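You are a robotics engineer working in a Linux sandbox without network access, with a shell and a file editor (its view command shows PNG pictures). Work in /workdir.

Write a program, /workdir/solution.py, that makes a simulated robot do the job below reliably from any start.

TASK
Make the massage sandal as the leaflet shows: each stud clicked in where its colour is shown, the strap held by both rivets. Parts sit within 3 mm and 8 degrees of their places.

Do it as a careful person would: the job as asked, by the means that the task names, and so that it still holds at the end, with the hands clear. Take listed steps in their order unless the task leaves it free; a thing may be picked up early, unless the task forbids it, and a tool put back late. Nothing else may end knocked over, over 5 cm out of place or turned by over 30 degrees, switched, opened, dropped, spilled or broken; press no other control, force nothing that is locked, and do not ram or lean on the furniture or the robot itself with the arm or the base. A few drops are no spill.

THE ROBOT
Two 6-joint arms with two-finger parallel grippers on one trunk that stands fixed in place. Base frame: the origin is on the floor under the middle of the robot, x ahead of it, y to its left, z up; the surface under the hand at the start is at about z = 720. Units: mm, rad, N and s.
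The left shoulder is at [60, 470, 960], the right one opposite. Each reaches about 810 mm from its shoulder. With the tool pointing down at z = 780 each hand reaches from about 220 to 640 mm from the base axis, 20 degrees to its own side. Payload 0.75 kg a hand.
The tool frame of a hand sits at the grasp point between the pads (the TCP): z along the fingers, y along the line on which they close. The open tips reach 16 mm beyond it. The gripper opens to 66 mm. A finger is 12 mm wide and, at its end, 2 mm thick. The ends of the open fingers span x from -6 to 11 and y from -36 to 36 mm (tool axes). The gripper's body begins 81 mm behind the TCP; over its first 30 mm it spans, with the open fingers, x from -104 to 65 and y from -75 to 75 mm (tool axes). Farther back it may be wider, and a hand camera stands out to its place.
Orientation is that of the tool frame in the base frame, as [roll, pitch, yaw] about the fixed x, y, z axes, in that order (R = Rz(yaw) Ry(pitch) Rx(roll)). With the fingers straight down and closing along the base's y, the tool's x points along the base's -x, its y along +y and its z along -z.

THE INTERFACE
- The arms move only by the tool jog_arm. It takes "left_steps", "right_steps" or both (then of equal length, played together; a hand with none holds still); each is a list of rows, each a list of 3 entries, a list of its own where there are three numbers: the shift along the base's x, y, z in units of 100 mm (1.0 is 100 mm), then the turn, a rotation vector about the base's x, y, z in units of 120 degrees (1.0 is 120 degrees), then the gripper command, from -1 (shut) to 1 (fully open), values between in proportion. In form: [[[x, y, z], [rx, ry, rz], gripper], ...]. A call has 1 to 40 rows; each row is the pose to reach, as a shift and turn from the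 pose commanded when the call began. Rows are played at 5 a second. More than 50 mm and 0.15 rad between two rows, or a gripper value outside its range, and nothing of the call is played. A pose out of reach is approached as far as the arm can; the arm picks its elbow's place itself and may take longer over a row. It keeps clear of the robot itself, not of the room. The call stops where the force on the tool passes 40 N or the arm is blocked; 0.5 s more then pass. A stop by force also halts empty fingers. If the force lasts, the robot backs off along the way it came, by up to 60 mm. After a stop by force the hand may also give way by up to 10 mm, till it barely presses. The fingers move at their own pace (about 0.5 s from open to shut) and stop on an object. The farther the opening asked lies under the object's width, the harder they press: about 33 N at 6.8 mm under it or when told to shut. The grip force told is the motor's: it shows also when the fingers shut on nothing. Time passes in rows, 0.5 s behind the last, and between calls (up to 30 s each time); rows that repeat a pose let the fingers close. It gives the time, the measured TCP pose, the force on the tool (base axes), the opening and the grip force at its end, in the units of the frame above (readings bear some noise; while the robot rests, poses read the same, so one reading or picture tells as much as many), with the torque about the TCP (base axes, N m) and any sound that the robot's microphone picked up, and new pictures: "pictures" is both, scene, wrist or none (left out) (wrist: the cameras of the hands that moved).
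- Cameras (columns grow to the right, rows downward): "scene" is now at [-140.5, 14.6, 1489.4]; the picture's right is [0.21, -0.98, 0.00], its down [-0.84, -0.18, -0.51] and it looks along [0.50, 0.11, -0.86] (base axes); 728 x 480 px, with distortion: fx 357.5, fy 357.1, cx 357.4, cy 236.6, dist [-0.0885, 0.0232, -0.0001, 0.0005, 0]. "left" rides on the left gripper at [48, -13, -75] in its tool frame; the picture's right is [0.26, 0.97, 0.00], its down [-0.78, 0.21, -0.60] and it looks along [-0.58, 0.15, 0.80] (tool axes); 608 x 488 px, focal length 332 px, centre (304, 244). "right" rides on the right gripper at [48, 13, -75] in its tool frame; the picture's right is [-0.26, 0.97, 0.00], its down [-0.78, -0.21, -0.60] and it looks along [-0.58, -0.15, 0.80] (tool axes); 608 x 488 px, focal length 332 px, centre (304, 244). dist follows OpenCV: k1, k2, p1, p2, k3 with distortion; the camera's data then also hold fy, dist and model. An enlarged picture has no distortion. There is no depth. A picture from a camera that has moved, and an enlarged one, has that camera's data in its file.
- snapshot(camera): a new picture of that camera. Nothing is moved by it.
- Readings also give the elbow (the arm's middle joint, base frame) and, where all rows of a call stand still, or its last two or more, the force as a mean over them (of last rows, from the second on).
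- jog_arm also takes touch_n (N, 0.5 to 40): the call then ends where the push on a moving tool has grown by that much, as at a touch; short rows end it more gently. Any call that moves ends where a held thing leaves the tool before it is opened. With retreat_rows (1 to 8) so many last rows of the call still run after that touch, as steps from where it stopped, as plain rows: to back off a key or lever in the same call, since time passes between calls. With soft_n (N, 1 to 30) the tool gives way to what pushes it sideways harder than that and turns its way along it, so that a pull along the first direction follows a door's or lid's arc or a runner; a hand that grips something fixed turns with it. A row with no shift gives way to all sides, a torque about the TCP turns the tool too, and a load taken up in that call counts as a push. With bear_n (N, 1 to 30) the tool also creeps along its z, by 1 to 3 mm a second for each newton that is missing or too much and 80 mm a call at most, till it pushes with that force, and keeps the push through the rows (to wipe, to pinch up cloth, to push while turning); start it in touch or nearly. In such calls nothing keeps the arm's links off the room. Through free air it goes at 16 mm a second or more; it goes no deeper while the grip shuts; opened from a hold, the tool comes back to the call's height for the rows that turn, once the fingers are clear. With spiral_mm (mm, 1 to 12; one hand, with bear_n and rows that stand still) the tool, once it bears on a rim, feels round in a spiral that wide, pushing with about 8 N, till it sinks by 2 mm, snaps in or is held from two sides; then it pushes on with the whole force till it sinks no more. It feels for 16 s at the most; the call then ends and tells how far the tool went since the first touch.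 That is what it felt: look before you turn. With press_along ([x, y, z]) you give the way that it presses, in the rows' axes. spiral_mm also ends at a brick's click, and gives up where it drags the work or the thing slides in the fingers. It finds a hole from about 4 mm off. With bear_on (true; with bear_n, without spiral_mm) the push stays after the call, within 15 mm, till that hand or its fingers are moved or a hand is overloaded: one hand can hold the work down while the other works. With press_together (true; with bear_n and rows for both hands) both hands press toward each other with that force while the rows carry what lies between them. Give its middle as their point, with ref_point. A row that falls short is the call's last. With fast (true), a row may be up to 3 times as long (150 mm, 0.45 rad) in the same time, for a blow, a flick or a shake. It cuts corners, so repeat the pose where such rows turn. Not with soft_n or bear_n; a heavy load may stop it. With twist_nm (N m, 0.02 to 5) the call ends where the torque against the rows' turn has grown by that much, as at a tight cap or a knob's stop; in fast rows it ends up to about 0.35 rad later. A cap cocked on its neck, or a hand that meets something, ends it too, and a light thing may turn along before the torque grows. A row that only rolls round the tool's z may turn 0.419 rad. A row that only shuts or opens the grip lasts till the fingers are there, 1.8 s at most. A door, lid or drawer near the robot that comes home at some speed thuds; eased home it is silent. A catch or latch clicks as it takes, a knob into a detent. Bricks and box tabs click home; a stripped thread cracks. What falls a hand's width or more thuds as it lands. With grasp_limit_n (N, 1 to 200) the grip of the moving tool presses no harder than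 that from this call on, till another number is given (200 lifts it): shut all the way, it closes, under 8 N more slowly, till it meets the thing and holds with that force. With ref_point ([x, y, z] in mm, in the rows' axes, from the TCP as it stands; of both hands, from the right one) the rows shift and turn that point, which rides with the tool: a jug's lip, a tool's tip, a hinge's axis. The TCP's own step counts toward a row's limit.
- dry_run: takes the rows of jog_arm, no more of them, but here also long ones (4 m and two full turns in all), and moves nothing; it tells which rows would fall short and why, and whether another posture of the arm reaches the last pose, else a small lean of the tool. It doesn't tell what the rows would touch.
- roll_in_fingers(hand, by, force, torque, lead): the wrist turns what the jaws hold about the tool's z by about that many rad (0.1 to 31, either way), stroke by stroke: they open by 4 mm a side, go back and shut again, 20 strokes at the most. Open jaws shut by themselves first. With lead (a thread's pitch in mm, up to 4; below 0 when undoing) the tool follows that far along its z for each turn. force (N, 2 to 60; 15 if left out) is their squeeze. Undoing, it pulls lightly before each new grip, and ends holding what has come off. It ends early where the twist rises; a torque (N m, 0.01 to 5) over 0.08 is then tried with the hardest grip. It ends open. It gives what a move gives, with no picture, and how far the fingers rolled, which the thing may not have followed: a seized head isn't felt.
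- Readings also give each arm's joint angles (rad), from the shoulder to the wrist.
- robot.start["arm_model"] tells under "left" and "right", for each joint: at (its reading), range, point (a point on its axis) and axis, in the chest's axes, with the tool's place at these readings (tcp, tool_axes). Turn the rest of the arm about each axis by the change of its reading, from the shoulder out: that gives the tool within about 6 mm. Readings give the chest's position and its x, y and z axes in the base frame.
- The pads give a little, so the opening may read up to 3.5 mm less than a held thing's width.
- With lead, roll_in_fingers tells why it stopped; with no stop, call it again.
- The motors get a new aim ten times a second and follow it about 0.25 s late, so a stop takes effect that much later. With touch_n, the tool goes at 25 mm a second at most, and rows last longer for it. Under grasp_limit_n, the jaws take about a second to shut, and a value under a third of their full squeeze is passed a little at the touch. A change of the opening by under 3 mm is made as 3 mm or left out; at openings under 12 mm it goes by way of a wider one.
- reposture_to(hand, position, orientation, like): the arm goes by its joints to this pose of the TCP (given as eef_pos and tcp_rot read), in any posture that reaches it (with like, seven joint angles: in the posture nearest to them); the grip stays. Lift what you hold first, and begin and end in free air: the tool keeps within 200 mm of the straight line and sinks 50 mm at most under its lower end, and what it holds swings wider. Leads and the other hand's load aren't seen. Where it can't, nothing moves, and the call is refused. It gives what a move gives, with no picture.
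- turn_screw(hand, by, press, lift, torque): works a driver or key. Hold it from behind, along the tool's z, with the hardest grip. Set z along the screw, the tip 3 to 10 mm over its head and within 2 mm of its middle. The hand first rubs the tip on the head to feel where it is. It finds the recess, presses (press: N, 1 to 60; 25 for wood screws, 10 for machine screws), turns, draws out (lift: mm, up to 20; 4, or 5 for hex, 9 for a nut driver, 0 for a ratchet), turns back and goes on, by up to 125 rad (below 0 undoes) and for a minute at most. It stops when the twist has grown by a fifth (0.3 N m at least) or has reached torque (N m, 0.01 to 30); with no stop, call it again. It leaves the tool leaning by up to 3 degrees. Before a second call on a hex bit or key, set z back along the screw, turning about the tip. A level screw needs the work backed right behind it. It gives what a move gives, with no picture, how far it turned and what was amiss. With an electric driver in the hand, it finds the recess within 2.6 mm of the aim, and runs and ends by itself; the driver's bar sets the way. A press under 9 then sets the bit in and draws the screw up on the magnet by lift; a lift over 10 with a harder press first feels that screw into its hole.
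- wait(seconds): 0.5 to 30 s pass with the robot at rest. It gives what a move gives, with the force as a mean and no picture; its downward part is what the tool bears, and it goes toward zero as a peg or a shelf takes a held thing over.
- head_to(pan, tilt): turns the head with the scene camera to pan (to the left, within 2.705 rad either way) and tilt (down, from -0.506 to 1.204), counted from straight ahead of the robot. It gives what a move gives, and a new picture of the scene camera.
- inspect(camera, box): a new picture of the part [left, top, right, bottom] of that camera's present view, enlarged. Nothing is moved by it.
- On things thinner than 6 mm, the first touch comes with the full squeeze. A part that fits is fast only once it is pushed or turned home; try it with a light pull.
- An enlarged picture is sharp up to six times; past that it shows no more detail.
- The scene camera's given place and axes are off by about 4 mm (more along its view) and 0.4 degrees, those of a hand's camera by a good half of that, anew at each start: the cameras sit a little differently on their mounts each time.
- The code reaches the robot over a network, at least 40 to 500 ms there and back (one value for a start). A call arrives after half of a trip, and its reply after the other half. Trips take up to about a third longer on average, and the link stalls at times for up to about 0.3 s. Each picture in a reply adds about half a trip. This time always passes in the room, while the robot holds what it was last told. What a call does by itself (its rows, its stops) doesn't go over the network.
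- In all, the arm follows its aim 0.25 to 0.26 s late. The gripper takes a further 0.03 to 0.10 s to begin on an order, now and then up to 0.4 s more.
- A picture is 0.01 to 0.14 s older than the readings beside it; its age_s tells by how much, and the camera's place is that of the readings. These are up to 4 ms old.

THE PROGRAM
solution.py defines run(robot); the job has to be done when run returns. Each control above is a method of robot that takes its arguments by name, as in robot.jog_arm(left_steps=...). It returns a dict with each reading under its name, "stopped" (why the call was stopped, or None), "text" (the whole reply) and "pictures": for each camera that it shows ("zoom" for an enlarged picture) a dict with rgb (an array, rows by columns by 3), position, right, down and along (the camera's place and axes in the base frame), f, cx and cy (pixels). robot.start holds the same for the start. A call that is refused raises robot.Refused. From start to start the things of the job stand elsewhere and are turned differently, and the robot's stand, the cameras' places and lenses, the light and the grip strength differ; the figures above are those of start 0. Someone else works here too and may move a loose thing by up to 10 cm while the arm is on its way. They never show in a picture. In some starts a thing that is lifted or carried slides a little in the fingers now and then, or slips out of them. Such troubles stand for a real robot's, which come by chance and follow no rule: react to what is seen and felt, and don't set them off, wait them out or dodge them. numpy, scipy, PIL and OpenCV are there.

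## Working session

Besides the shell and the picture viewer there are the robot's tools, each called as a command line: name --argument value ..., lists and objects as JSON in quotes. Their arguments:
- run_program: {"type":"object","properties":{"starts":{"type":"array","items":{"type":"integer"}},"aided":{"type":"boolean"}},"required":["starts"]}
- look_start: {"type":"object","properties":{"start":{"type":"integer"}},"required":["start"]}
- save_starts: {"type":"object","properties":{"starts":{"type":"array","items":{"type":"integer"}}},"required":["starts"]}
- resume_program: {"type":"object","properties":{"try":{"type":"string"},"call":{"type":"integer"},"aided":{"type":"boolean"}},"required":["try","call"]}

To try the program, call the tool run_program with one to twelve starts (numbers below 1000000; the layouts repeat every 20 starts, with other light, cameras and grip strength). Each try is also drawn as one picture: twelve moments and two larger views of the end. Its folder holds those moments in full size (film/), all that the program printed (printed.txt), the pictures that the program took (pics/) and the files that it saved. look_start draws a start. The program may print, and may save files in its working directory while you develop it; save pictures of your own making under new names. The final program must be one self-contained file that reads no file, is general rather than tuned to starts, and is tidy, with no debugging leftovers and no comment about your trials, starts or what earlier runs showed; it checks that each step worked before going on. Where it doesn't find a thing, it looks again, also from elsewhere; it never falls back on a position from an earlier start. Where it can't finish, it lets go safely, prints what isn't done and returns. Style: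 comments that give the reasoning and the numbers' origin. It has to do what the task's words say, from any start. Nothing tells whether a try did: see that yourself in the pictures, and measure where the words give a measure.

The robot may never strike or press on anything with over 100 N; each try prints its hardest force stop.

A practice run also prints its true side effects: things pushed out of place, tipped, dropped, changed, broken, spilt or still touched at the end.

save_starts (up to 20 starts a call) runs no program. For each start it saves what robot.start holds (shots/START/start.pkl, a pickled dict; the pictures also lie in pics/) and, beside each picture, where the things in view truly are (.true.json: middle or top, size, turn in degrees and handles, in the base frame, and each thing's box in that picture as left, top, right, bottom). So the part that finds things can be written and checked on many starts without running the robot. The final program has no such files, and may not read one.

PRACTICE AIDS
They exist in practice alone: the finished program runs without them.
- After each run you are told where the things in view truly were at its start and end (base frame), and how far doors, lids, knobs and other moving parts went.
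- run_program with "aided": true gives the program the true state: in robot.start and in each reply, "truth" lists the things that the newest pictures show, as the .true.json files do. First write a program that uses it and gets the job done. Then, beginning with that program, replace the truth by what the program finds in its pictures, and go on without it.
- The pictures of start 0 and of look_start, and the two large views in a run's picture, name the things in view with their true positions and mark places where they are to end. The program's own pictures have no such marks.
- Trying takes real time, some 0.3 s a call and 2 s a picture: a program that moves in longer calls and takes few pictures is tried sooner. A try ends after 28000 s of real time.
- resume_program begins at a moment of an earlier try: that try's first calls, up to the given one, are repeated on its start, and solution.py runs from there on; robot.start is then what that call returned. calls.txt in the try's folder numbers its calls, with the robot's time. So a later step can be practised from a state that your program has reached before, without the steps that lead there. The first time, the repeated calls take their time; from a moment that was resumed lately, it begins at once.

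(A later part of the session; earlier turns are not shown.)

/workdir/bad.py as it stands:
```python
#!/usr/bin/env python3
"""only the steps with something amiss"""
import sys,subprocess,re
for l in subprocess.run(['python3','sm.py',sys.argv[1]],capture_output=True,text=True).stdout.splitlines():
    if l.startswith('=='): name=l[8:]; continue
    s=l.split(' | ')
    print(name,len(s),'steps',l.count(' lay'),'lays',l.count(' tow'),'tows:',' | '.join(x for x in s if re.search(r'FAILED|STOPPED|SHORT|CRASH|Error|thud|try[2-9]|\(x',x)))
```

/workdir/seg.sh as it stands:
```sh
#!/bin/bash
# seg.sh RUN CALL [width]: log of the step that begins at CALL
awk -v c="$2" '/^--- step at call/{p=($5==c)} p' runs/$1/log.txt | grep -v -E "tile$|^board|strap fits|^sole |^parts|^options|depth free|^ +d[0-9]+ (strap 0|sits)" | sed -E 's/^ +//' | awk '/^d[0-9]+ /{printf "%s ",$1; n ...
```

run_program --starts '[2015,3177,3036,3050,3020,3058,3111,3174,3088,3185,3012,3103]' --aided true

```text
start 2015: the program ran to its end; ended at 2323 s after 1215 calls; force stops 0; side effects: none; picture: runs/065_start2015/film.png
truly, at the start (base frame, mm): wooden sandal sole middle [534.0, -66.0, 742.0], turned -46.0 degrees; black sandal strap middle [321.0, -84.0, 763.0], turned -109.0 degrees; large red massage stud middle [420.0, 160.0, 747.0], turned -90.0 degrees; medium yellow massage stud middle [356.0, 256.0, 738.0], turned 58.0 degrees; small blue massage stud middle [420.0, -260.0, 746.0], turned -90.0 degrees; large red massage stud middle [498.0, -270.0, 741.0], turned -166.0 degrees; medium yellow massage stud middle [526.0, 161.0, 738.0], turned 36.0 degrees; small blue massage stud middle [325.0, 94.0, 736.0], turned 59.0 degrees; medium yellow massage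 stud middle [443.0, -367.0, 738.0], turned 63.0 degrees; large red massage stud middle [467.0, 281.0, 731.0], turned 54.0 degrees; medium yellow massage stud middle [385.0, -340.0, 738.0], turned -120.0 degrees; small blue massage stud middle [394.0, 251.0, 736.0], turned 41.0 degrees; brass rivet middle [338.0, -296.0, 736.0], turned 98.0 degrees; brass rivet middle [292.0, -368.0, 736.0], turned -61.0 degrees; grey work board middle [410.0, -50.0, 732.0], turned -90.0 degrees
truly, at the end (base frame, mm): wooden sandal sole middle [351.0, -46.0, 742.0], turned -45.0 degrees; black sandal strap middle [367.0, -64.0, 780.0], turned -44.0 degrees; large red massage stud middle [332.0, -4.0, 756.0], turned 165.0 degrees; medium yellow massage stud middle [307.0, -32.0, 756.0], turned 62.0 degrees; small blue massage stud middle [347.0, -46.0, 755.0], turned -116.0 degrees; large red massage stud middle [427.0, -87.0, 756.0], turned 113.0 degrees; medium yellow massage stud middle [308.0, 22.0, 756.0], turned 79.0 degrees; small blue massage stud middle [282.0, -4.0, 755.0], turned 3.0 degrees; medium yellow massage stud middle [396.0, -115.0, 756.0], turned -75.0 degrees; large red massage stud middle [273.0, 32.0, 756.0], turned 79.0 degrees; medium yellow massage stud middle [376.0, -73.0, 756.0], turned -86.0 degrees; small blue massage stud middle [436.0, -121.0, 755.0], turned -72.0 degrees; brass rivet middle [319.0, -72.0, 756.0], turned 163.0 degrees; brass rivet middle [374.0, -17.0, 756.0], turned 165.0 degrees
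Did not work: it is not where it was
Did not work: the fingers missed a yellow part
Done: ten studs and both rivets have clicked in.

start 3177: the program ran to its end; ended at 1739 s after 972 calls; force stops 0; side effects: none; picture: runs/065_start3177/film.png
truly, at the start (base frame, mm): wooden sandal sole middle [531.0, 32.0, 742.0], turned -71.0 degrees; black sandal strap middle [344.0, -5.0, 763.0], turned -85.0 degrees; large red massage stud middle [403.0, 157.0, 741.0], turned 63.0 degrees; medium yellow massage stud middle [323.0, 268.0, 738.0], turned 65.0 degrees; small blue massage stud middle [420.0, -210.0, 746.0], turned -90.0 degrees; large red massage stud middle [470.0, -210.0, 747.0], turned -90.0 degrees; medium yellow massage stud middle [470.0, 210.0, 746.0], turned -90.0 degrees; small blue massage stud middle [370.0, 210.0, 746.0], turned -90.0 degrees; medium yellow massage stud middle [550.0, -232.0, 738.0], turned -48.0 degrees; large red massage stud middle [526.0, 276.0, 741.0], turned -26.0 degrees; medium yellow massage stud middle [423.0, -286.0, 740.0], turned -27.0 degrees; small blue massage stud middle [420.0, 260.0, 746.0], turned -90.0 degrees; brass rivet middle [347.0, -184.0, 736.0], turned -75.0 degrees; brass rivet middle [355.0, -306.0, 736.0], turned 52.0 degrees; grey work board middle [410.0, 0.0, 732.0], turned -90.0 degrees
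truly, at the end (base frame, mm): wooden sandal sole middle [354.0, 60.0, 742.0], turned -49.0 degrees; black sandal strap middle [368.0, 40.0, 780.0], turned -49.0 degrees; large red massage stud middle [427.0, 14.0, 756.0], turned -15.0 degrees; medium yellow massage stud middle [311.0, 77.0, 756.0], turned -49.0 degrees; small blue massage stud middle [434.0, -21.0, 755.0], turned -168.0 degrees; large red massage stud middle [281.0, 143.0, 756.0], turned -120.0 degrees; medium yellow massage stud middle [316.0, 131.0, 756.0], turned -169.0 degrees; small blue massage stud middle [288.0, 106.0, 755.0], turned -88.0 degrees; medium yellow massage stud middle [394.0, -12.0, 756.0], turned 163.0 degrees; large red massage stud middle [337.0, 103.0, 756.0], turned -45.0 degrees; medium yellow massage stud middle [377.0, 31.0, 756.0], turned 93.0 degrees; small blue massage stud middle [350.0, 60.0, 755.0], turned -138.0 degrees; brass rivet middle [320.0, 36.0, 756.0], turned 75.0 degrees; brass rivet middle [379.0, 88.0, 756.0], turned 60.0 degrees
Did not work: a yellow part is not where it was
Did not work: the fingers do not get round a yellow part
Done: ten studs and both rivets have clicked in.

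start 3036: the program ran to its end; ended at 2563 s after 1095 calls; force stops 0; side effects: none; picture: runs/065_start3036/film.png
truly, at the start (base frame, mm): wooden sandal sole middle [553.0, -103.0, 742.0], turned -30.0 degrees; black sandal strap middle [328.0, 28.0, 763.0], turned -91.0 degrees; large red massage stud middle [431.0, 99.0, 741.0], turned -55.0 degrees; medium yellow massage stud middle [337.0, 223.0, 738.0], turned -96.0 degrees; small blue massage stud middle [420.0, -268.0, 746.0], turned -91.0 degrees; large red massage stud middle [470.0, -269.0, 747.0], turned -91.0 degrees; medium yellow massage stud middle [507.0, 164.0, 738.0], turned 49.0 degrees; small blue massage stud middle [352.0, 118.0, 736.0], turned 48.0 degrees; medium yellow massage stud middle [511.0, -332.0, 738.0], turned -52.0 degrees; large red massage stud middle [513.0, 245.0, 741.0], turned -175.0 degrees; medium yellow massage stud middle [419.0, -318.0, 746.0], turned -91.0 degrees; small blue massage stud middle [401.0, 259.0, 736.0], turned 12.0 degrees; brass rivet middle [307.0, -285.0, 736.0], turned 83.0 degrees; brass rivet middle [338.0, -310.0, 736.0], turned 30.0 degrees; grey work board middle [412.0, -58.0, 732.0], turned -91.0 degrees
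truly, at the end (base frame, mm): wooden sandal sole middle [404.0, -105.0, 742.0], turned -21.0 degrees; black sandal strap middle [426.0, -116.0, 780.0], turned -21.0 degrees; large red massage stud middle [370.0, -74.0, 756.0], turned -151.0 degrees; medium yellow massage stud middle [438.0, -120.0, 756.0], turned 168.0 degrees; small blue massage stud middle [401.0, -107.0, 755.0], turned 171.0 degrees; large red massage stud middle [490.0, -113.0, 756.0], turned 166.0 degrees; medium yellow massage stud middle [358.0, -109.0, 756.0], turned -60.0 degrees; small blue massage stud middle [512.0, -141.0, 755.0], turned -73.0 degrees; medium yellow massage stud middle [338.0, -60.0, 756.0], turned -59.0 degrees; large red massage stud middle [301.0, -65.0, 756.0], turned 58.0 degrees; medium yellow massage stud middle [473.0, -151.0, 756.0], turned -105.0 degrees; small blue massage stud middle [324.0, -94.0, 755.0], turned -84.0 degrees; brass rivet middle [385.0, -142.0, 756.0], turned 135.0 degrees; brass rivet middle [414.0, -69.0, 756.0], turned 169.0 degrees
Done: ten studs and both rivets have clicked in.

start 3050: the program ran to its end; ended at 2036 s after 1052 calls; force stops 0; side effects: none; picture: runs/065_start3050/film.png
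truly, at the start (base frame, mm): wooden sandal sole middle [477.0, 29.0, 742.0], turned 88.0 degrees; black sandal strap middle [317.0, 126.0, 763.0], turned -85.0 degrees; large red massage stud middle [420.0, 260.0, 747.0], turned -90.0 degrees; medium yellow massage stud middle [287.0, 348.0, 738.0], turned -29.0 degrees; small blue massage stud middle [420.0, -160.0, 746.0], turned -90.0 degrees; large red massage stud middle [522.0, -183.0, 741.0], turned -48.0 degrees; medium yellow massage stud middle [467.0, 222.0, 738.0], turned -37.0 degrees; small blue massage stud middle [273.0, 253.0, 736.0], turned 89.0 degrees; medium yellow massage stud middle [532.0, -236.0, 738.0], turned -55.0 degrees; large red massage stud middle [472.0, 342.0, 741.0], turned 94.0 degrees; medium yellow massage stud middle [446.0, -257.0, 738.0], turned 0.0 degrees; small blue massage stud middle [420.0, 310.0, 746.0], turned -90.0 degrees; brass rivet middle [350.0, -133.0, 736.0], turned 81.0 degrees; brass rivet middle [386.0, -278.0, 726.0], turned -88.0 degrees; grey work board middle [410.0, 50.0, 732.0], turned -90.0 degrees; pale blue toothbrush middle [715.0, 341.0, 727.0], turned 95.0 degrees
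truly, at the end (base frame, mm): wooden sandal sole middle [354.0, 59.0, 742.0], turned 125.0 degrees; black sandal strap middle [341.0, 80.0, 780.0], turned 125.0 degrees; large red massage stud middle [366.0, 15.0, 756.0], turned -137.0 degrees; small blue massage stud middle [415.0, 6.0, 755.0], turned -135.0 degrees; large red massage stud middle [418.0, -31.0, 756.0], turned -112.0 degrees; medium yellow massage stud middle [395.0, 38.0, 756.0], turned 88.0 degrees; small blue massage stud middle [358.0, 59.0, 755.0], turned 89.0 degrees; medium yellow massage stud middle [322.0, 135.0, 756.0], turned 60.0 degrees; large red massage stud middle [287.0, 113.0, 756.0], turned 177.0 degrees; medium yellow massage stud middle [385.0, -15.0, 756.0], turned -90.0 degrees; small blue massage stud middle [283.0, 148.0, 755.0], turned -161.0 degrees; brass rivet middle [390.0, 79.0, 756.0], turned -33.0 degrees; brass rivet middle [326.0, 34.0, 756.0], turned -61.0 degrees
Did not work: the fingers missed a brass part
Did not work: the fingers missed a brass part
Did not work: the fingers do not get round a brass part
Did not work: the fingers do not get round a brass part
Did not work: the fingers missed a brass part
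Did not work: the fingers missed a brass part
Done: ten studs and both rivets have clicked in.

start 3020: the program ran to its end; ended at 3086 s after 1327 calls; force stops 0; side effects: none; picture: runs/065_start3020/film.png
truly, at the start (base frame, mm): wooden sandal sole middle [501.0, 1.0, 742.0], turned -9.0 degrees; black sandal strap middle [410.0, 233.0, 763.0], turned -158.0 degrees; large red massage stud middle [504.0, 251.0, 741.0], turned -87.0 degrees; medium yellow massage stud middle [391.0, 359.0, 738.0], turned -119.0 degrees; small blue massage stud middle [470.0, -110.0, 746.0], turned -90.0 degrees; large red massage stud middle [520.0, -110.0, 747.0], turned -90.0 degrees; medium yellow massage stud middle [623.0, 327.0, 730.0], turned -3.0 degrees; small blue massage stud middle [420.0, 310.0, 746.0], turned -90.0 degrees; medium yellow massage stud middle [579.0, -147.0, 738.0], turned -137.0 degrees; large red massage stud middle [637.0, 398.0, 731.0], turned 86.0 degrees; medium yellow massage stud middle [470.0, -160.0, 746.0], turned -90.0 degrees; small blue massage stud middle [470.0, 360.0, 746.0], turned -90.0 degrees; brass rivet middle [361.0, -122.0, 736.0], turned 69.0 degrees; brass rivet middle [380.0, -173.0, 736.0], turned 88.0 degrees; grey work board middle [460.0, 100.0, 732.0], turned -90.0 degrees
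truly, at the end (base frame, mm): wooden sandal sole middle [386.0, 103.0, 742.0], turned -78.0 degrees; black sandal strap middle [389.0, 79.0, 780.0], turned -77.0 degrees; large red massage stud middle [392.0, 149.0, 756.0], turned 132.0 degrees; medium yellow massage stud middle [356.0, 139.0, 756.0], turned -154.0 degrees; small blue massage stud middle [382.0, 105.0, 755.0], turned 14.0 degrees; large red massage stud middle [427.0, 28.0, 756.0], turned 2.0 degrees; medium yellow massage stud middle [386.0, 184.0, 756.0], turned -94.0 degrees; small blue massage stud middle [416.0, -6.0, 755.0], turned 151.0 degrees; medium yellow massage stud middle [392.0, 67.0, 756.0], turned 162.0 degrees; large red massage stud middle [362.0, 211.0, 756.0], turned -169.0 degrees; medium yellow massage stud middle [385.0, 21.0, 756.0], turned -99.0 degrees; small blue massage stud middle [350.0, 176.0, 755.0], turned -157.0 degrees; brass rivet middle [345.0, 99.0, 756.0], turned 77.0 degrees; brass rivet middle [421.0, 116.0, 756.0], turned 58.0 degrees
Did not work: a red part is not where it was
Did not work: a red part is not where it was
Did not work: a red part is not where it was
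Did not work: a red part is not where it was
Did not work: a red part is not where it was
Done: ten studs and both rivets have clicked in.

start 3058: the program ran to its end; ended at 2304 s after 1024 calls; force stops 1, the hardest at 40 N; side effects: none; picture: runs/065_start3058/film.png
truly, at the start (base frame, mm): wooden sandal sole middle [530.0, 36.0, 742.0], turned -91.0 degrees; black sandal strap middle [294.0, -21.0, 758.0], turned 97.0 degrees; large red massage stud middle [444.0, 193.0, 741.0], turned -129.0 degrees; medium yellow massage stud middle [315.0, 297.0, 738.0], turned -99.0 degrees; small blue massage stud middle [424.0, -175.0, 746.0], turned -90.0 degrees; large red massage stud middle [552.0, -172.0, 741.0], turned 127.0 degrees; medium yellow massage stud middle [505.0, 249.0, 738.0], turned 14.0 degrees; small blue massage stud middle [311.0, 198.0, 736.0], turned -93.0 degrees; medium yellow massage stud middle [522.0, -268.0, 738.0], turned -7.0 degrees; large red massage stud middle [475.0, 326.0, 741.0], turned -134.0 degrees; medium yellow massage stud middle [424.0, -225.0, 746.0], turned -90.0 degrees; small blue massage stud middle [420.0, 295.0, 746.0], turned -90.0 degrees; brass rivet middle [394.0, -150.0, 736.0], turned -63.0 degrees; brass rivet middle [328.0, -200.0, 736.0], turned 27.0 degrees; grey work board middle [412.0, 35.0, 732.0], turned -90.0 degrees
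truly, at the end (base frame, mm): wooden sandal sole middle [387.0, 98.0, 742.0], turned -13.0 degrees; black sandal strap middle [411.0, 91.0, 780.0], turned -12.0 degrees; large red massage stud middle [349.0, 123.0, 756.0], turned 135.0 degrees; medium yellow massage stud middle [315.0, 132.0, 756.0], turned 60.0 degrees; small blue massage stud middle [307.0, 96.0, 755.0], turned -89.0 degrees; large red massage stud middle [473.0, 103.0, 756.0], turned -164.0 degrees; medium yellow massage stud middle [342.0, 86.0, 756.0], turned 105.0 degrees; small blue massage stud middle [384.0, 95.0, 755.0], turned 61.0 degrees; medium yellow massage stud middle [423.0, 88.0, 756.0], turned -74.0 degrees; large red massage stud middle [280.0, 122.0, 756.0], turned 151.0 degrees; medium yellow massage stud middle [462.0, 63.0, 756.0], turned -134.0 degrees; small blue massage stud middle [499.0, 79.0, 756.0], turned 165.0 degrees; brass rivet middle [374.0, 59.0, 756.0], turned -104.0 degrees; brass rivet middle [391.0, 135.0, 756.0], turned 135.0 degrees
Did not work: a blue part did not click
Did not work: the fingers missed a brass part
Not done: a blue part was pressed hard but did not click

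start 3111: the program ran to its end; ended at 2972 s after 1340 calls; force stops 0; side effects: none; picture: runs/065_start3111/film.png
truly, at the start (base frame, mm): wooden sandal sole middle [541.0, -60.0, 742.0], turned 30.0 degrees; black sandal strap middle [327.0, -162.0, 763.0], turned 98.0 degrees; large red massage stud middle [392.0, 40.0, 740.0], turned 180.0 degrees; medium yellow massage stud middle [315.0, 171.0, 738.0], turned -79.0 degrees; small blue massage stud middle [420.0, -310.0, 746.0], turned -90.0 degrees; large red massage stud middle [477.0, -257.0, 741.0], turned 171.0 degrees; medium yellow massage stud middle [529.0, 84.0, 738.0], turned -21.0 degrees; small blue massage stud middle [313.0, 57.0, 736.0], turned -73.0 degrees; medium yellow massage stud middle [502.0, -354.0, 738.0], turned -55.0 degrees; large red massage stud middle [510.0, 149.0, 741.0], turned 169.0 degrees; medium yellow massage stud middle [420.0, -360.0, 746.0], turned -90.0 degrees; small blue massage stud middle [420.0, 160.0, 746.0], turned -90.0 degrees; brass rivet middle [370.0, -310.0, 743.0], turned -90.0 degrees; brass rivet middle [281.0, -337.0, 736.0], turned -52.0 degrees; grey work board middle [410.0, -100.0, 732.0], turned -90.0 degrees; cream brush cup middle [610.0, -470.0, 768.0], turned -90.0 degrees
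truly, at the end (base frame, mm): wooden sandal sole middle [392.0, -44.0, 742.0], turned -7.0 degrees; black sandal strap middle [416.0, -49.0, 780.0], turned -7.0 degrees; large red massage stud middle [477.0, -30.0, 756.0], turned 119.0 degrees; medium yellow massage stud middle [316.0, -16.0, 756.0], turned 59.0 degrees; small blue massage stud middle [505.0, -52.0, 755.0], turned -120.0 degrees; large red massage stud middle [282.0, -30.0, 756.0], turned -104.0 degrees; small blue massage stud middle [389.0, -47.0, 755.0], turned 60.0 degrees; medium yellow massage stud middle [428.0, -50.0, 756.0], turned -68.0 degrees; large red massage stud middle [351.0, -23.0, 756.0], turned 141.0 degrees; medium yellow massage stud middle [348.0, -60.0, 756.0], turned -133.0 degrees; small blue massage stud middle [312.0, -53.0, 755.0], turned -119.0 degrees; brass rivet middle [392.0, -7.0, 756.0], turned 150.0 degrees; brass rivet middle [382.0, -84.0, 756.0], turned 151.0 degrees
Did not work: a blue part did not click
Done: ten studs and both rivets have clicked in.

start 3174: the program ran to its end; ended at 2356 s after 1106 calls; force stops 1, the hardest at 40 N; side effects: none; picture: runs/065_start3174/film.png
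truly, at the start (base frame, mm): wooden sandal sole middle [540.0, 19.0, 742.0], turned -50.0 degrees; black sandal strap middle [313.0, 19.0, 763.0], turned -112.0 degrees; large red massage stud middle [420.0, 210.0, 747.0], turned -90.0 degrees; medium yellow massage stud middle [327.0, 285.0, 738.0], turned -126.0 degrees; small blue massage stud middle [420.0, -210.0, 746.0], turned -90.0 degrees; large red massage stud middle [517.0, -237.0, 741.0], turned -36.0 degrees; medium yellow massage stud middle [470.0, 210.0, 746.0], turned -90.0 degrees; small blue massage stud middle [273.0, 237.0, 736.0], turned 64.0 degrees; medium yellow massage stud middle [488.0, -293.0, 738.0], turned 69.0 degrees; large red massage stud middle [491.0, 312.0, 741.0], turned -63.0 degrees; medium yellow massage stud middle [420.0, -260.0, 746.0], turned -90.0 degrees; small blue massage stud middle [399.0, 306.0, 736.0], turned -141.0 degrees; brass rivet middle [370.0, -210.0, 743.0], turned -90.0 degrees; brass rivet middle [296.0, -282.0, 736.0], turned -153.0 degrees; grey work board middle [410.0, 0.0, 732.0], turned -90.0 degrees
truly, at the end (base frame, mm): wooden sandal sole middle [384.0, -133.0, 742.0], turned 8.0 degrees; black sandal strap middle [408.0, -131.0, 780.0], turned 8.0 degrees; large red massage stud middle [462.0, -97.0, 756.0], turned -176.0 degrees; medium yellow massage stud middle [346.0, -159.0, 756.0], turned -101.0 degrees; small blue massage stud middle [495.0, -111.0, 755.0], turned -158.0 degrees; large red massage stud middle [339.0, -123.0, 756.0], turned -20.0 degrees; medium yellow massage stud middle [304.0, -126.0, 756.0], turned -179.0 degrees; small blue massage stud middle [309.0, -163.0, 755.0], turned -22.0 degrees; medium yellow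 massage stud middle [420.0, -130.0, 756.0], turned -83.0 degrees; large red massage stud middle [275.0, -149.0, 756.0], turned 141.0 degrees; small blue massage stud middle [382.0, -136.0, 755.0], turned 161.0 degrees; brass rivet middle [374.0, -97.0, 756.0], turned 138.0 degrees; brass rivet middle [385.0, -174.0, 756.0], turned 175.0 degrees
Did not work: the yellow part has moved in the fingers
Did not work: it slipped out of the right hand
Done: ten studs and both rivets have clicked in.

start 3088: the program ran to its end; ended at 2014 s after 1057 calls; force stops 0; side effects: none; picture: runs/065_start3088/film.png
truly, at the start (base frame, mm): wooden sandal sole middle [522.0, -50.0, 742.0], turned -90.0 degrees; black sandal strap middle [400.0, -64.0, 763.0], turned -178.0 degrees; large red massage stud middle [493.0, 123.0, 741.0], turned -145.0 degrees; medium yellow massage stud middle [335.0, 192.0, 738.0], turned 60.0 degrees; small blue massage stud middle [470.0, -260.0, 746.0], turned -90.0 degrees; large red massage stud middle [572.0, -306.0, 741.0], turned 166.0 degrees; medium yellow massage stud middle [549.0, 154.0, 738.0], turned -62.0 degrees; small blue massage stud middle [385.0, 129.0, 736.0], turned -19.0 degrees; medium yellow massage stud middle [557.0, -349.0, 738.0], turned -47.0 degrees; large red massage stud middle [529.0, 260.0, 741.0], turned 2.0 degrees; medium yellow massage stud middle [495.0, -352.0, 738.0], turned -87.0 degrees; small blue massage stud middle [439.0, 269.0, 736.0], turned 31.0 degrees; brass rivet middle [420.0, -260.0, 743.0], turned -90.0 degrees; brass rivet middle [366.0, -352.0, 736.0], turned -34.0 degrees; grey work board middle [460.0, -50.0, 732.0], turned -90.0 degrees
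truly, at the end (base frame, mm): wooden sandal sole middle [391.0, -61.0, 742.0], turned -100.0 degrees; black sandal strap middle [385.0, -85.0, 780.0], turned -100.0 degrees; large red massage stud middle [414.0, -22.0, 756.0], turned -137.0 degrees; medium yellow massage stud middle [423.0, 13.0, 756.0], turned 150.0 degrees; small blue massage stud middle [377.0, -174.0, 755.0], turned 166.0 degrees; large red massage stud middle [400.0, -147.0, 756.0], turned -59.0 degrees; medium yellow massage stud middle [378.0, -17.0, 756.0], turned 90.0 degrees; small blue massage stud middle [386.0, 19.0, 755.0], turned 91.0 degrees; medium yellow massage stud middle [383.0, -97.0, 756.0], turned -74.0 degrees; large red massage stud middle [410.0, 47.0, 756.0], turned -20.0 degrees; medium yellow massage stud middle [359.0, -138.0, 756.0], turned 119.0 degrees; small blue massage stud middle [389.0, -59.0, 755.0], turned 122.0 degrees; brass rivet middle [352.0, -50.0, 756.0], turned 105.0 degrees; brass rivet middle [428.0, -64.0, 756.0], turned 48.0 degrees
Did not work: a red part is not where it was
Did not work: it is not where it was
Done: ten studs and both rivets have clicked in.

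start 3185: the program ran to its end; ended at 1800 s after 939 calls; force stops 0; side effects: none; picture: runs/065_start3185/film.png
truly, at the start (base frame, mm): wooden sandal sole middle [596.0, -133.0, 742.0], turned 70.0 degrees; black sandal strap middle [392.0, -39.0, 763.0], turned -19.0 degrees; large red massage stud middle [472.0, 100.0, 747.0], turned -91.0 degrees; medium yellow massage stud middle [362.0, 169.0, 738.0], turned -58.0 degrees; small blue massage stud middle [468.0, -320.0, 746.0], turned -91.0 degrees; large red massage stud middle [588.0, -321.0, 740.0], turned 89.0 degrees; medium yellow massage stud middle [528.0, 66.0, 738.0], turned 10.0 degrees; small blue massage stud middle [359.0, 132.0, 736.0], turned -90.0 degrees; medium yellow massage stud middle [507.0, -397.0, 737.0], turned -20.0 degrees; large red massage stud middle [549.0, 193.0, 741.0], turned 79.0 degrees; medium yellow massage stud middle [454.0, -409.0, 738.0], turned -19.0 degrees; small blue massage stud middle [478.0, 197.0, 736.0], turned 51.0 degrees; brass rivet middle [357.0, -322.0, 736.0], turned -74.0 degrees; brass rivet middle [363.0, -390.0, 736.0], turned -69.0 degrees; grey work board middle [460.0, -110.0, 732.0], turned -91.0 degrees
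truly, at the end (base frame, mm): wooden sandal sole middle [391.0, -36.0, 742.0], turned -59.0 degrees; black sandal strap middle [402.0, -58.0, 780.0], turned -59.0 degrees; large red massage stud middle [382.0, 9.0, 756.0], turned -173.0 degrees; medium yellow massage stud middle [366.0, 40.0, 756.0], turned 76.0 degrees; small blue massage stud middle [334.0, 20.0, 755.0], turned 172.0 degrees; large red massage stud middle [455.0, -95.0, 756.0], turned 65.0 degrees; medium yellow massage stud middle [352.0, -12.0, 756.0], turned -46.0 degrees; small blue massage stud middle [388.0, -36.0, 755.0], turned -179.0 degrees; medium yellow massage stud middle [409.0, -69.0, 756.0], turned -87.0 degrees; large red massage stud middle [334.0, 58.0, 756.0], turned 71.0 degrees; medium yellow massage stud middle [418.0, -115.0, 756.0], turned 168.0 degrees; small blue massage stud middle [456.0, -130.0, 755.0], turned -71.0 degrees; brass rivet middle [421.0, -14.0, 756.0], turned 151.0 degrees; brass rivet middle [354.0, -54.0, 756.0], turned 120.0 degrees
Done: ten studs and both rivets have clicked in.

start 3012: the program ran to its end; ended at 1710 s after 806 calls; force stops 0; side effects: none; picture: runs/065_start3012/film.png
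truly, at the start (base frame, mm): wooden sandal sole middle [539.0, 26.0, 742.0], turned -74.0 degrees; black sandal strap middle [338.0, -32.0, 763.0], turned -138.0 degrees; large red massage stud middle [408.0, 142.0, 740.0], turned -1.0 degrees; medium yellow massage stud middle [380.0, 295.0, 738.0], turned -92.0 degrees; small blue massage stud middle [416.0, -208.0, 746.0], turned -90.0 degrees; large red massage stud middle [520.0, -228.0, 741.0], turned -44.0 degrees; medium yellow massage stud middle [537.0, 231.0, 738.0], turned -55.0 degrees; small blue massage stud middle [363.0, 157.0, 736.0], turned 39.0 degrees; medium yellow massage stud middle [466.0, -258.0, 746.0], turned -90.0 degrees; large red massage stud middle [546.0, 288.0, 741.0], turned 129.0 degrees; medium yellow massage stud middle [448.0, -297.0, 738.0], turned -37.0 degrees; small blue massage stud middle [418.0, 262.0, 746.0], turned -90.0 degrees; brass rivet middle [366.0, -208.0, 743.0], turned -90.0 degrees; brass rivet middle [351.0, -314.0, 736.0], turned -57.0 degrees; grey work board middle [407.0, 2.0, 732.0], turned -90.0 degrees
truly, at the end (base frame, mm): wooden sandal sole middle [372.0, 11.0, 742.0], turned -43.0 degrees; black sandal strap middle [388.0, -7.0, 780.0], turned -43.0 degrees; large red massage stud middle [351.0, 52.0, 756.0], turned -165.0 degrees; medium yellow massage stud middle [397.0, -15.0, 756.0], turned 45.0 degrees; small blue massage stud middle [302.0, 51.0, 755.0], turned -152.0 degrees; large red massage stud middle [449.0, -28.0, 756.0], turned -90.0 degrees; medium yellow massage stud middle [327.0, 78.0, 756.0], turned 46.0 degrees; small blue massage stud middle [459.0, -62.0, 755.0], turned -104.0 degrees; medium yellow massage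 stud middle [419.0, -57.0, 756.0], turned 164.0 degrees; large red massage stud middle [291.0, 86.0, 756.0], turned 78.0 degrees; medium yellow massage stud middle [327.0, 24.0, 756.0], turned -91.0 degrees; small blue massage stud middle [368.0, 10.0, 755.0], turned 121.0 degrees; brass rivet middle [341.0, -16.0, 756.0], turned 150.0 degrees; brass rivet middle [394.0, 41.0, 756.0], turned 180.0 degrees
Done: ten studs and both rivets have clicked in.

start 3103: the program ran to its end; ended at 2265 s after 1155 calls; force stops 0; side effects: none; picture: runs/065_start3103/film.png
truly, at the start (base frame, mm): wooden sandal sole middle [539.0, -217.0, 742.0], turned -59.0 degrees; black sandal strap middle [311.0, -166.0, 763.0], turned 83.0 degrees; large red massage stud middle [395.0, -26.0, 741.0], turned 108.0 degrees; medium yellow massage stud middle [329.0, 35.0, 738.0], turned -56.0 degrees; small blue massage stud middle [420.0, -410.0, 746.0], turned -90.0 degrees; large red massage stud middle [470.0, -410.0, 747.0], turned -90.0 degrees; medium yellow massage stud middle [470.0, 10.0, 746.0], turned -90.0 degrees; small blue massage stud middle [297.0, -29.0, 736.0], turned 19.0 degrees; medium yellow massage stud middle [509.0, -469.0, 738.0], turned 0.0 degrees; large red massage stud middle [437.0, 189.0, 730.0], turned 61.0 degrees; medium yellow massage stud middle [420.0, -460.0, 746.0], turned -90.0 degrees; small blue massage stud middle [392.0, 107.0, 736.0], turned -88.0 degrees; brass rivet middle [311.0, -443.0, 736.0], turned -60.0 degrees; brass rivet middle [315.0, -477.0, 736.0], turned 53.0 degrees; grey work board middle [410.0, -200.0, 732.0], turned -90.0 degrees
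truly, at the end (base frame, mm): wooden sandal sole middle [338.0, -132.0, 742.0], turned -63.0 degrees; black sandal strap middle [347.0, -155.0, 780.0], turned -64.0 degrees; large red massage stud middle [288.0, -34.0, 756.0], turned 43.0 degrees; medium yellow massage stud middle [301.0, -105.0, 756.0], turned -72.0 degrees; small blue massage stud middle [334.0, -132.0, 755.0], turned -118.0 degrees; large red massage stud middle [397.0, -195.0, 756.0], turned -63.0 degrees; medium yellow massage stud middle [358.0, -213.0, 756.0], turned -29.0 degrees; small blue massage stud middle [286.0, -71.0, 755.0], turned -57.0 degrees; medium yellow massage stud middle [353.0, -166.0, 756.0], turned -74.0 degrees; large red massage stud middle [333.0, -87.0, 756.0], turned -178.0 degrees; medium yellow massage stud middle [319.0, -54.0, 756.0], turned -66.0 degrees; small blue massage stud middle [395.0, -231.0, 755.0], turned -89.0 degrees; brass rivet middle [369.0, -112.0, 756.0], turned 119.0 degrees; brass rivet middle [299.0, -147.0, 756.0], turned 121.0 degrees
Did not work: the brass part has moved in the fingers
Done: ten studs and both rivets have clicked in.
```

```bash
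cd /workdir && python3 bad.py 065
```

```text
065_start2015 36 steps 16 lays 2 tows: @266 l bl(318,92,736) a80 FAILED it is not where it was | @478 r ye(385,-345,738) a-110 w5.56 FAILED the fingers missed a yellow part | @1141 r br(325,-205,736) a50 SET11 try2
065_start3012 21 steps 6 lays 1 tows: 
065_start3020 41 steps 16 lays 3 tows: @567 l re(462,265,743) a-130 w5.56 FAILED a red part is not where it was | @580 l re(461,266,743) a-130 w5.56 FAILED a red part is not where it was | (x2) | @636 l re(495,238,743) a-130 w5.56 FAILED a red part is not where it was | @704 l re(436,263,743) a-130 w5.56 FAILED a red part is not where it was | @957 l ye(370,-71,738) a50 SET6 try2
065_start3036 33 steps 10 lays 1 tows: 
065_start3050 31 steps 7 lays 1 tows: @744 r br(391,-274,736) a50 FAILED the fingers missed a brass part | @770 r br(390,-274,736) a50 FAILED the fingers missed a brass part | @872 r br(391,-273,736) a-100 FAILED the fingers do not get round a brass part | @897 r br(391,-274,736) a90 FAILED the fingers do not get round a brass part | @924 r br(391,-273,736) a-120 FAILED the fingers missed a brass part | @948 r br(391,-272,736) a50 FAILED the fingers missed a brass part
065_start3058 28 steps 7 lays 2 tows: @66 tow++++ SHORT ["left hand out of reach, approached as far as the arm can: row  tow+ | @168 PRESSED 9 False True ([498.0, 70.0, 756.0], 172.0, 0) FAILED a blue part did not click | @198 STOPPED stopped in row 9 (left hand): the force on the tool passed its PRESSED 9 True True ([496.0, 73.0, 756.0], 162.0, 0) | @527 l ye(304,275,738) a50 felt SET4 try2 | @822 l br(388,-93,736) a50 SET10 silent try2 | @928 r br(390,-154,736) a-70 w23 FAILED the fingers missed a brass part
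065_start3088 28 steps 10 lays 1 tows: @394 r ye(373,-271,738) a50 felt SET6 try3 | @561 r re(578,-296,743) a-130 w5.56 FAILED a red part is not where it was | @640 r re(557,-255,743) a-130 w5.56 FAILED it is not where it was | @771 l ye(374,173,738) a50 SET4 try2
065_start3103 30 steps 10 lays 2 tows: @721 r re(411,-57,740) a50 SET3 try4 | @884 r br(358,-338,736) a50 felt FAILED the brass part has moved in the fingers | @966 r br(335,-337,736) a50 felt SET10 try2
065_start3111 39 steps 21 lays 1 tows: @288 PRESSED 2 False True ([311.0, -53.0, 756.0], -119.0, 0) FAILED a blue part did not click
065_start3174 31 steps 8 lays 2 tows: @30 l ye(475,215,745) a20 FAILED the yellow part has moved in the fingers | @453 r bl(413,133,736) a50 felt SET2 try2 | @882 r br(376,-205,745) a50 STOPPED stopped in row 3 (right hand): the force on the tool passed it FAILED it slipped out of the right hand
065_start3177 28 steps 7 lays 2 tows: @489 l ye(459,89,738) a50 FAILED a yellow part is not where it was | @611 r ye(430,-290,740) a-122 w21 FAILED the fingers do not get round a yellow part
065_start3185 25 steps 9 lays 2 tows: @437 l bl(362,132,736) a50 SET5 try2
```

```bash
cd /workdir && ./seg.sh 065_start3058 0 200 | tail -22; echo ...; ./seg.sh 065_start3058 168 200 | tail -22; echo; ./seg.sh 065_start3058 198 200 | tail -14;  grep -n "HEARD\|^SET\|PRESSED\|--- step" runs/065_start3058/log.txt | cut -c1-170 | head -30
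```

```text
USE red 21.19 1.76 0 0.0
arrived left [0.76, -0.98, -1.4] [0.12, -0.24, -0.06]
spots 8 [2, 10, 3, 1, 0]
d21 sole [0.8, -5.8, 2.7] [-2.42, -1.37, 0.75] 121 120.0
miss [1.31, -1.28, 0.68] [0.4, -0.3, 1.0]
d22 held [5.0, 0.3, 19.2] 19.33 0.01 [87.0, 0.0] [74.0, 0.0] 15
d23 sole [-0.16, 0.18, 0.23] [-0.02, 0.0, 0.0] 168 168.0
d24 tip [-0.7, 1.2, 12.8] [0.03, 0.01, -1.0] hole [29.0] [-0.02, 0.01, 0.01]
ease [0.82, -0.55, 2.04] [-0.4, 8.2, -1.1, -2.9, -3.5, 2.2] [-1.9, 1.6, 1.9]
d25 held [5.2, 0.0, 19.6] 20.24 0.02 [85.0, 0.0] [75.0, 0.0] 1
d26 sole [0.15, 0.15, 0.32] [0.13, -0.16, 0.08] 146 146.0
d27 tip [0.5, -0.9, 5.3] [-0.02, 0.0, -1.0] hole [25.0] [-0.06, 0.01, 0.04]
ease [0.88, 0.68, -1.52] [-0.3, 5.9, -0.0, -1.8, -1.1, 1.1] [-1.2, 0.6, 1.8]
ease [-0.67, -0.27, -0.93] [1.0, 0.0, -5.4, 6.6, 9.9, -5.1] [-3.7, 3.5, 1.1]
ease [0.39, -0.88, 0.78] [-0.41, 0.01, -1.22, -2.45, 0.65, 0.79] [-5.9, 4.8, 1.2]
ease [1.07, -0.38, 0.58] [-0.3, 6.9, -0.0, -2.4, -2.3, 1.7] [-0.8, -0.7, 0.7]
[stroke 1.4 [ 1.1 -0.4]] 142.3 [529.9, 142.4, 781.8] F [-0.8, -0.7, 0.7] w 18.2  
[bear 3.3] 144.8 [530.2, 142.3, 779.9] F [-1.8, 2.1, 1.3] w 18.2  
HEARD ['heard: snap']
STOPPED stopped in row 5 (left hand): it sank and bears again, or is held from two sides; the commanded pose is now the measured one
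[felt 9.8 [ 2.2 -0.4]] 148.4 [530.7, 142.3, 773.4] F [-2.7, 0.5, 5.8] w 18.2 stopped in row 5 (left hand): it sank and bears again, or is held from two sides; the comm heard: snap | stopped in row 5 (
SET red 0 True attempt 0 ([534.0, 145.0, 756.0], 136.0, 0)
...
--- step at call 168 t 373.6 cpu 20.28
d58 strap [292.4, -23.7, 757.6] [-5.1, -4.9, 96.3] ([294.0, -21.0, 758.0], 97.0, 7)
arrived left [1.58, 0.16, 1.48] [-0.14, -0.18, -0.17]
spots 9 [14, 13, 6, 15, 8, 7]
d62 sole [5.1, -0.8, 4.7] [-1.81, -1.63, 1.64] 154 154.0
miss [1.19, -0.38, 0.14] [-1.1, 1.1, 0.7]
d63 sole [-0.81, -0.26, 0.12] [-1.45, -0.78, -0.64] 209 205.0
d64 STANDS blue [79.0] [79.0] [-0.19, 0.19, -0.62]
miss [-1.86, 0.94, -0.97] [-2.5, 2.3, 0.9]
miss [0.14, -0.71, 1.33] [3.7, -4.1, -1.8]
miss [-1.76, 1.21, -2.27] [3.5, -3.6, -1.5]
d65 sole [0.49, -0.32, 0.64] [-0.51, 0.13, -0.15] 179 179.0
miss [0.75, 0.31, -0.53] [-5.4, 4.9, 1.3]
miss [-0.32, 0.28, -0.43] [-5.7, 4.4, 0.7]
[dome 1.1] 419.4 [497.5, 64.4, 784.9] F [-2.5, 2.7, 5.1] w 0.0  
[press 7] 422.2 [498.9, 63.4, 783.4] F [-3.9, 4.1, 15.4] w 0.0  
[press 14] 425.0 [499.3, 62.8, 782.9] F [-6.5, 4.5, 24.5] w 0.0  
[press 21] 427.8 [499.5, 62.6, 782.5] F [-8.1, 7.6, 33.5] w 0.0  
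[press 24] 429.6 [499.4, 62.6, 782.1] F [-8.0, 6.7, 36.7] w 0.0  
[let off] 432.8 [499.5, 62.9, 783.8] F [-1.1, 1.2, 10.2] w 0.0  
PRESSED 9 False True ([498.0, 70.0, 756.0], 172.0, 0)
FAILED a blue part did not click

d71 sole [-0.53, -0.06, 0.66] [-0.37, -0.75, 0.18] 212 203.0
d72 STANDS blue [79.0] [79.0] [0.25, -0.17, -1.33]
miss [-2.66, 2.27, -1.56] [1.1, -0.8, 1.2]
miss [2.68, -2.16, 1.13] [5.8, -4.3, -2.5]
miss [0.2, 0.86, 0.42] [-3.2, 3.5, 1.7]
d73 sole [0.05, 0.06, 0.23] [-0.29, 0.03, -0.06] 196 188.0
miss [1.15, 0.4, -0.33] [4.1, -4.2, -2.3]
miss [-0.33, 0.73, -0.63] [-4.6, 4.4, 0.4]
miss [-0.79, -1.88, 1.27] [1.6, -0.4, 1.7]
[dome 0.6] 488.3 [497.6, 64.0, 784.4] F [-5.2, 5.5, 6.3] w 0.0  
[press 7] 491.1 [498.5, 63.0, 783.2] F [-6.1, 4.9, 17.9] w 0.0  
[press 14] 493.8 [498.8, 62.5, 782.7] F [-4.8, 4.8, 26.8] w 0.0  
STOPPED stopped in row 9 (left hand): the force on the tool passed its limit at 40 N (the readings are from after the stop); the commanded pose is now the measured one
PRESSED 9 True True ([496.0, 73.0, 756.0], 162.0, 0)
1:--- step at call 0 t 0.0 cpu 0.74
109:    HEARD ['heard: snap']
112:SET red 0 True attempt 0 ([534.0, 145.0, 756.0], 136.0, 0)
113:--- step at call 66 t 152.7 cpu 6.15
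144:    HEARD ['heard: pop']
164:--- step at call 101 t 224.7 cpu 10.22
191:    HEARD ['heard: snap']
194:PRESSED 0 True False ([280.0, 123.0, 756.0], 148.0, 0)
195:--- step at call 127 t 280.6 cpu 12.85
257:SET blue 9 False attempt 0 ([497.0, 70.0, 756.0], 171.0, 0)
258:--- step at call 168 t 373.6 cpu 20.28
290:PRESSED 9 False True ([498.0, 70.0, 756.0], 172.0, 0)
292:--- step at call 198 t 439.9 cpu 22.72
323:PRESSED 9 True True ([496.0, 73.0, 756.0], 162.0, 0)
324:--- step at call 225 t 499.1 cpu 25.09
387:    HEARD ['heard: snap']
390:SET yellow 8 True attempt 0 ([460.0, 59.0, 756.0], -135.0, 0)
391:--- step at call 266 t 586.0 cpu 31.09
463:    HEARD ['heard: snap']
466:SET blue 2 True attempt 0 ([305.0, 97.0, 755.0], -90.0, 0)
467:--- step at call 309 t 687.7 cpu 37.37
531:SET yellow 1 False attempt 0 ([314.0, 133.0, 757.0], 59.0, 0)
532:--- step at call 349 t 776.1 cpu 46.37
561:    HEARD ['heard: snap']
564:PRESSED 1 True False ([313.0, 133.0, 756.0], 59.0, 0)
565:--- step at call 376 t 833.1 cpu 48.92
598:--- step at call 401 t 895.4 cpu 54.45
692:    HEARD ['heard: snap']
695:SET blue 5 True attempt 1 ([382.0, 95.0, 755.0], 60.0, 0)
696:--- step at call 456 t 1008.2 cpu 60.12
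```

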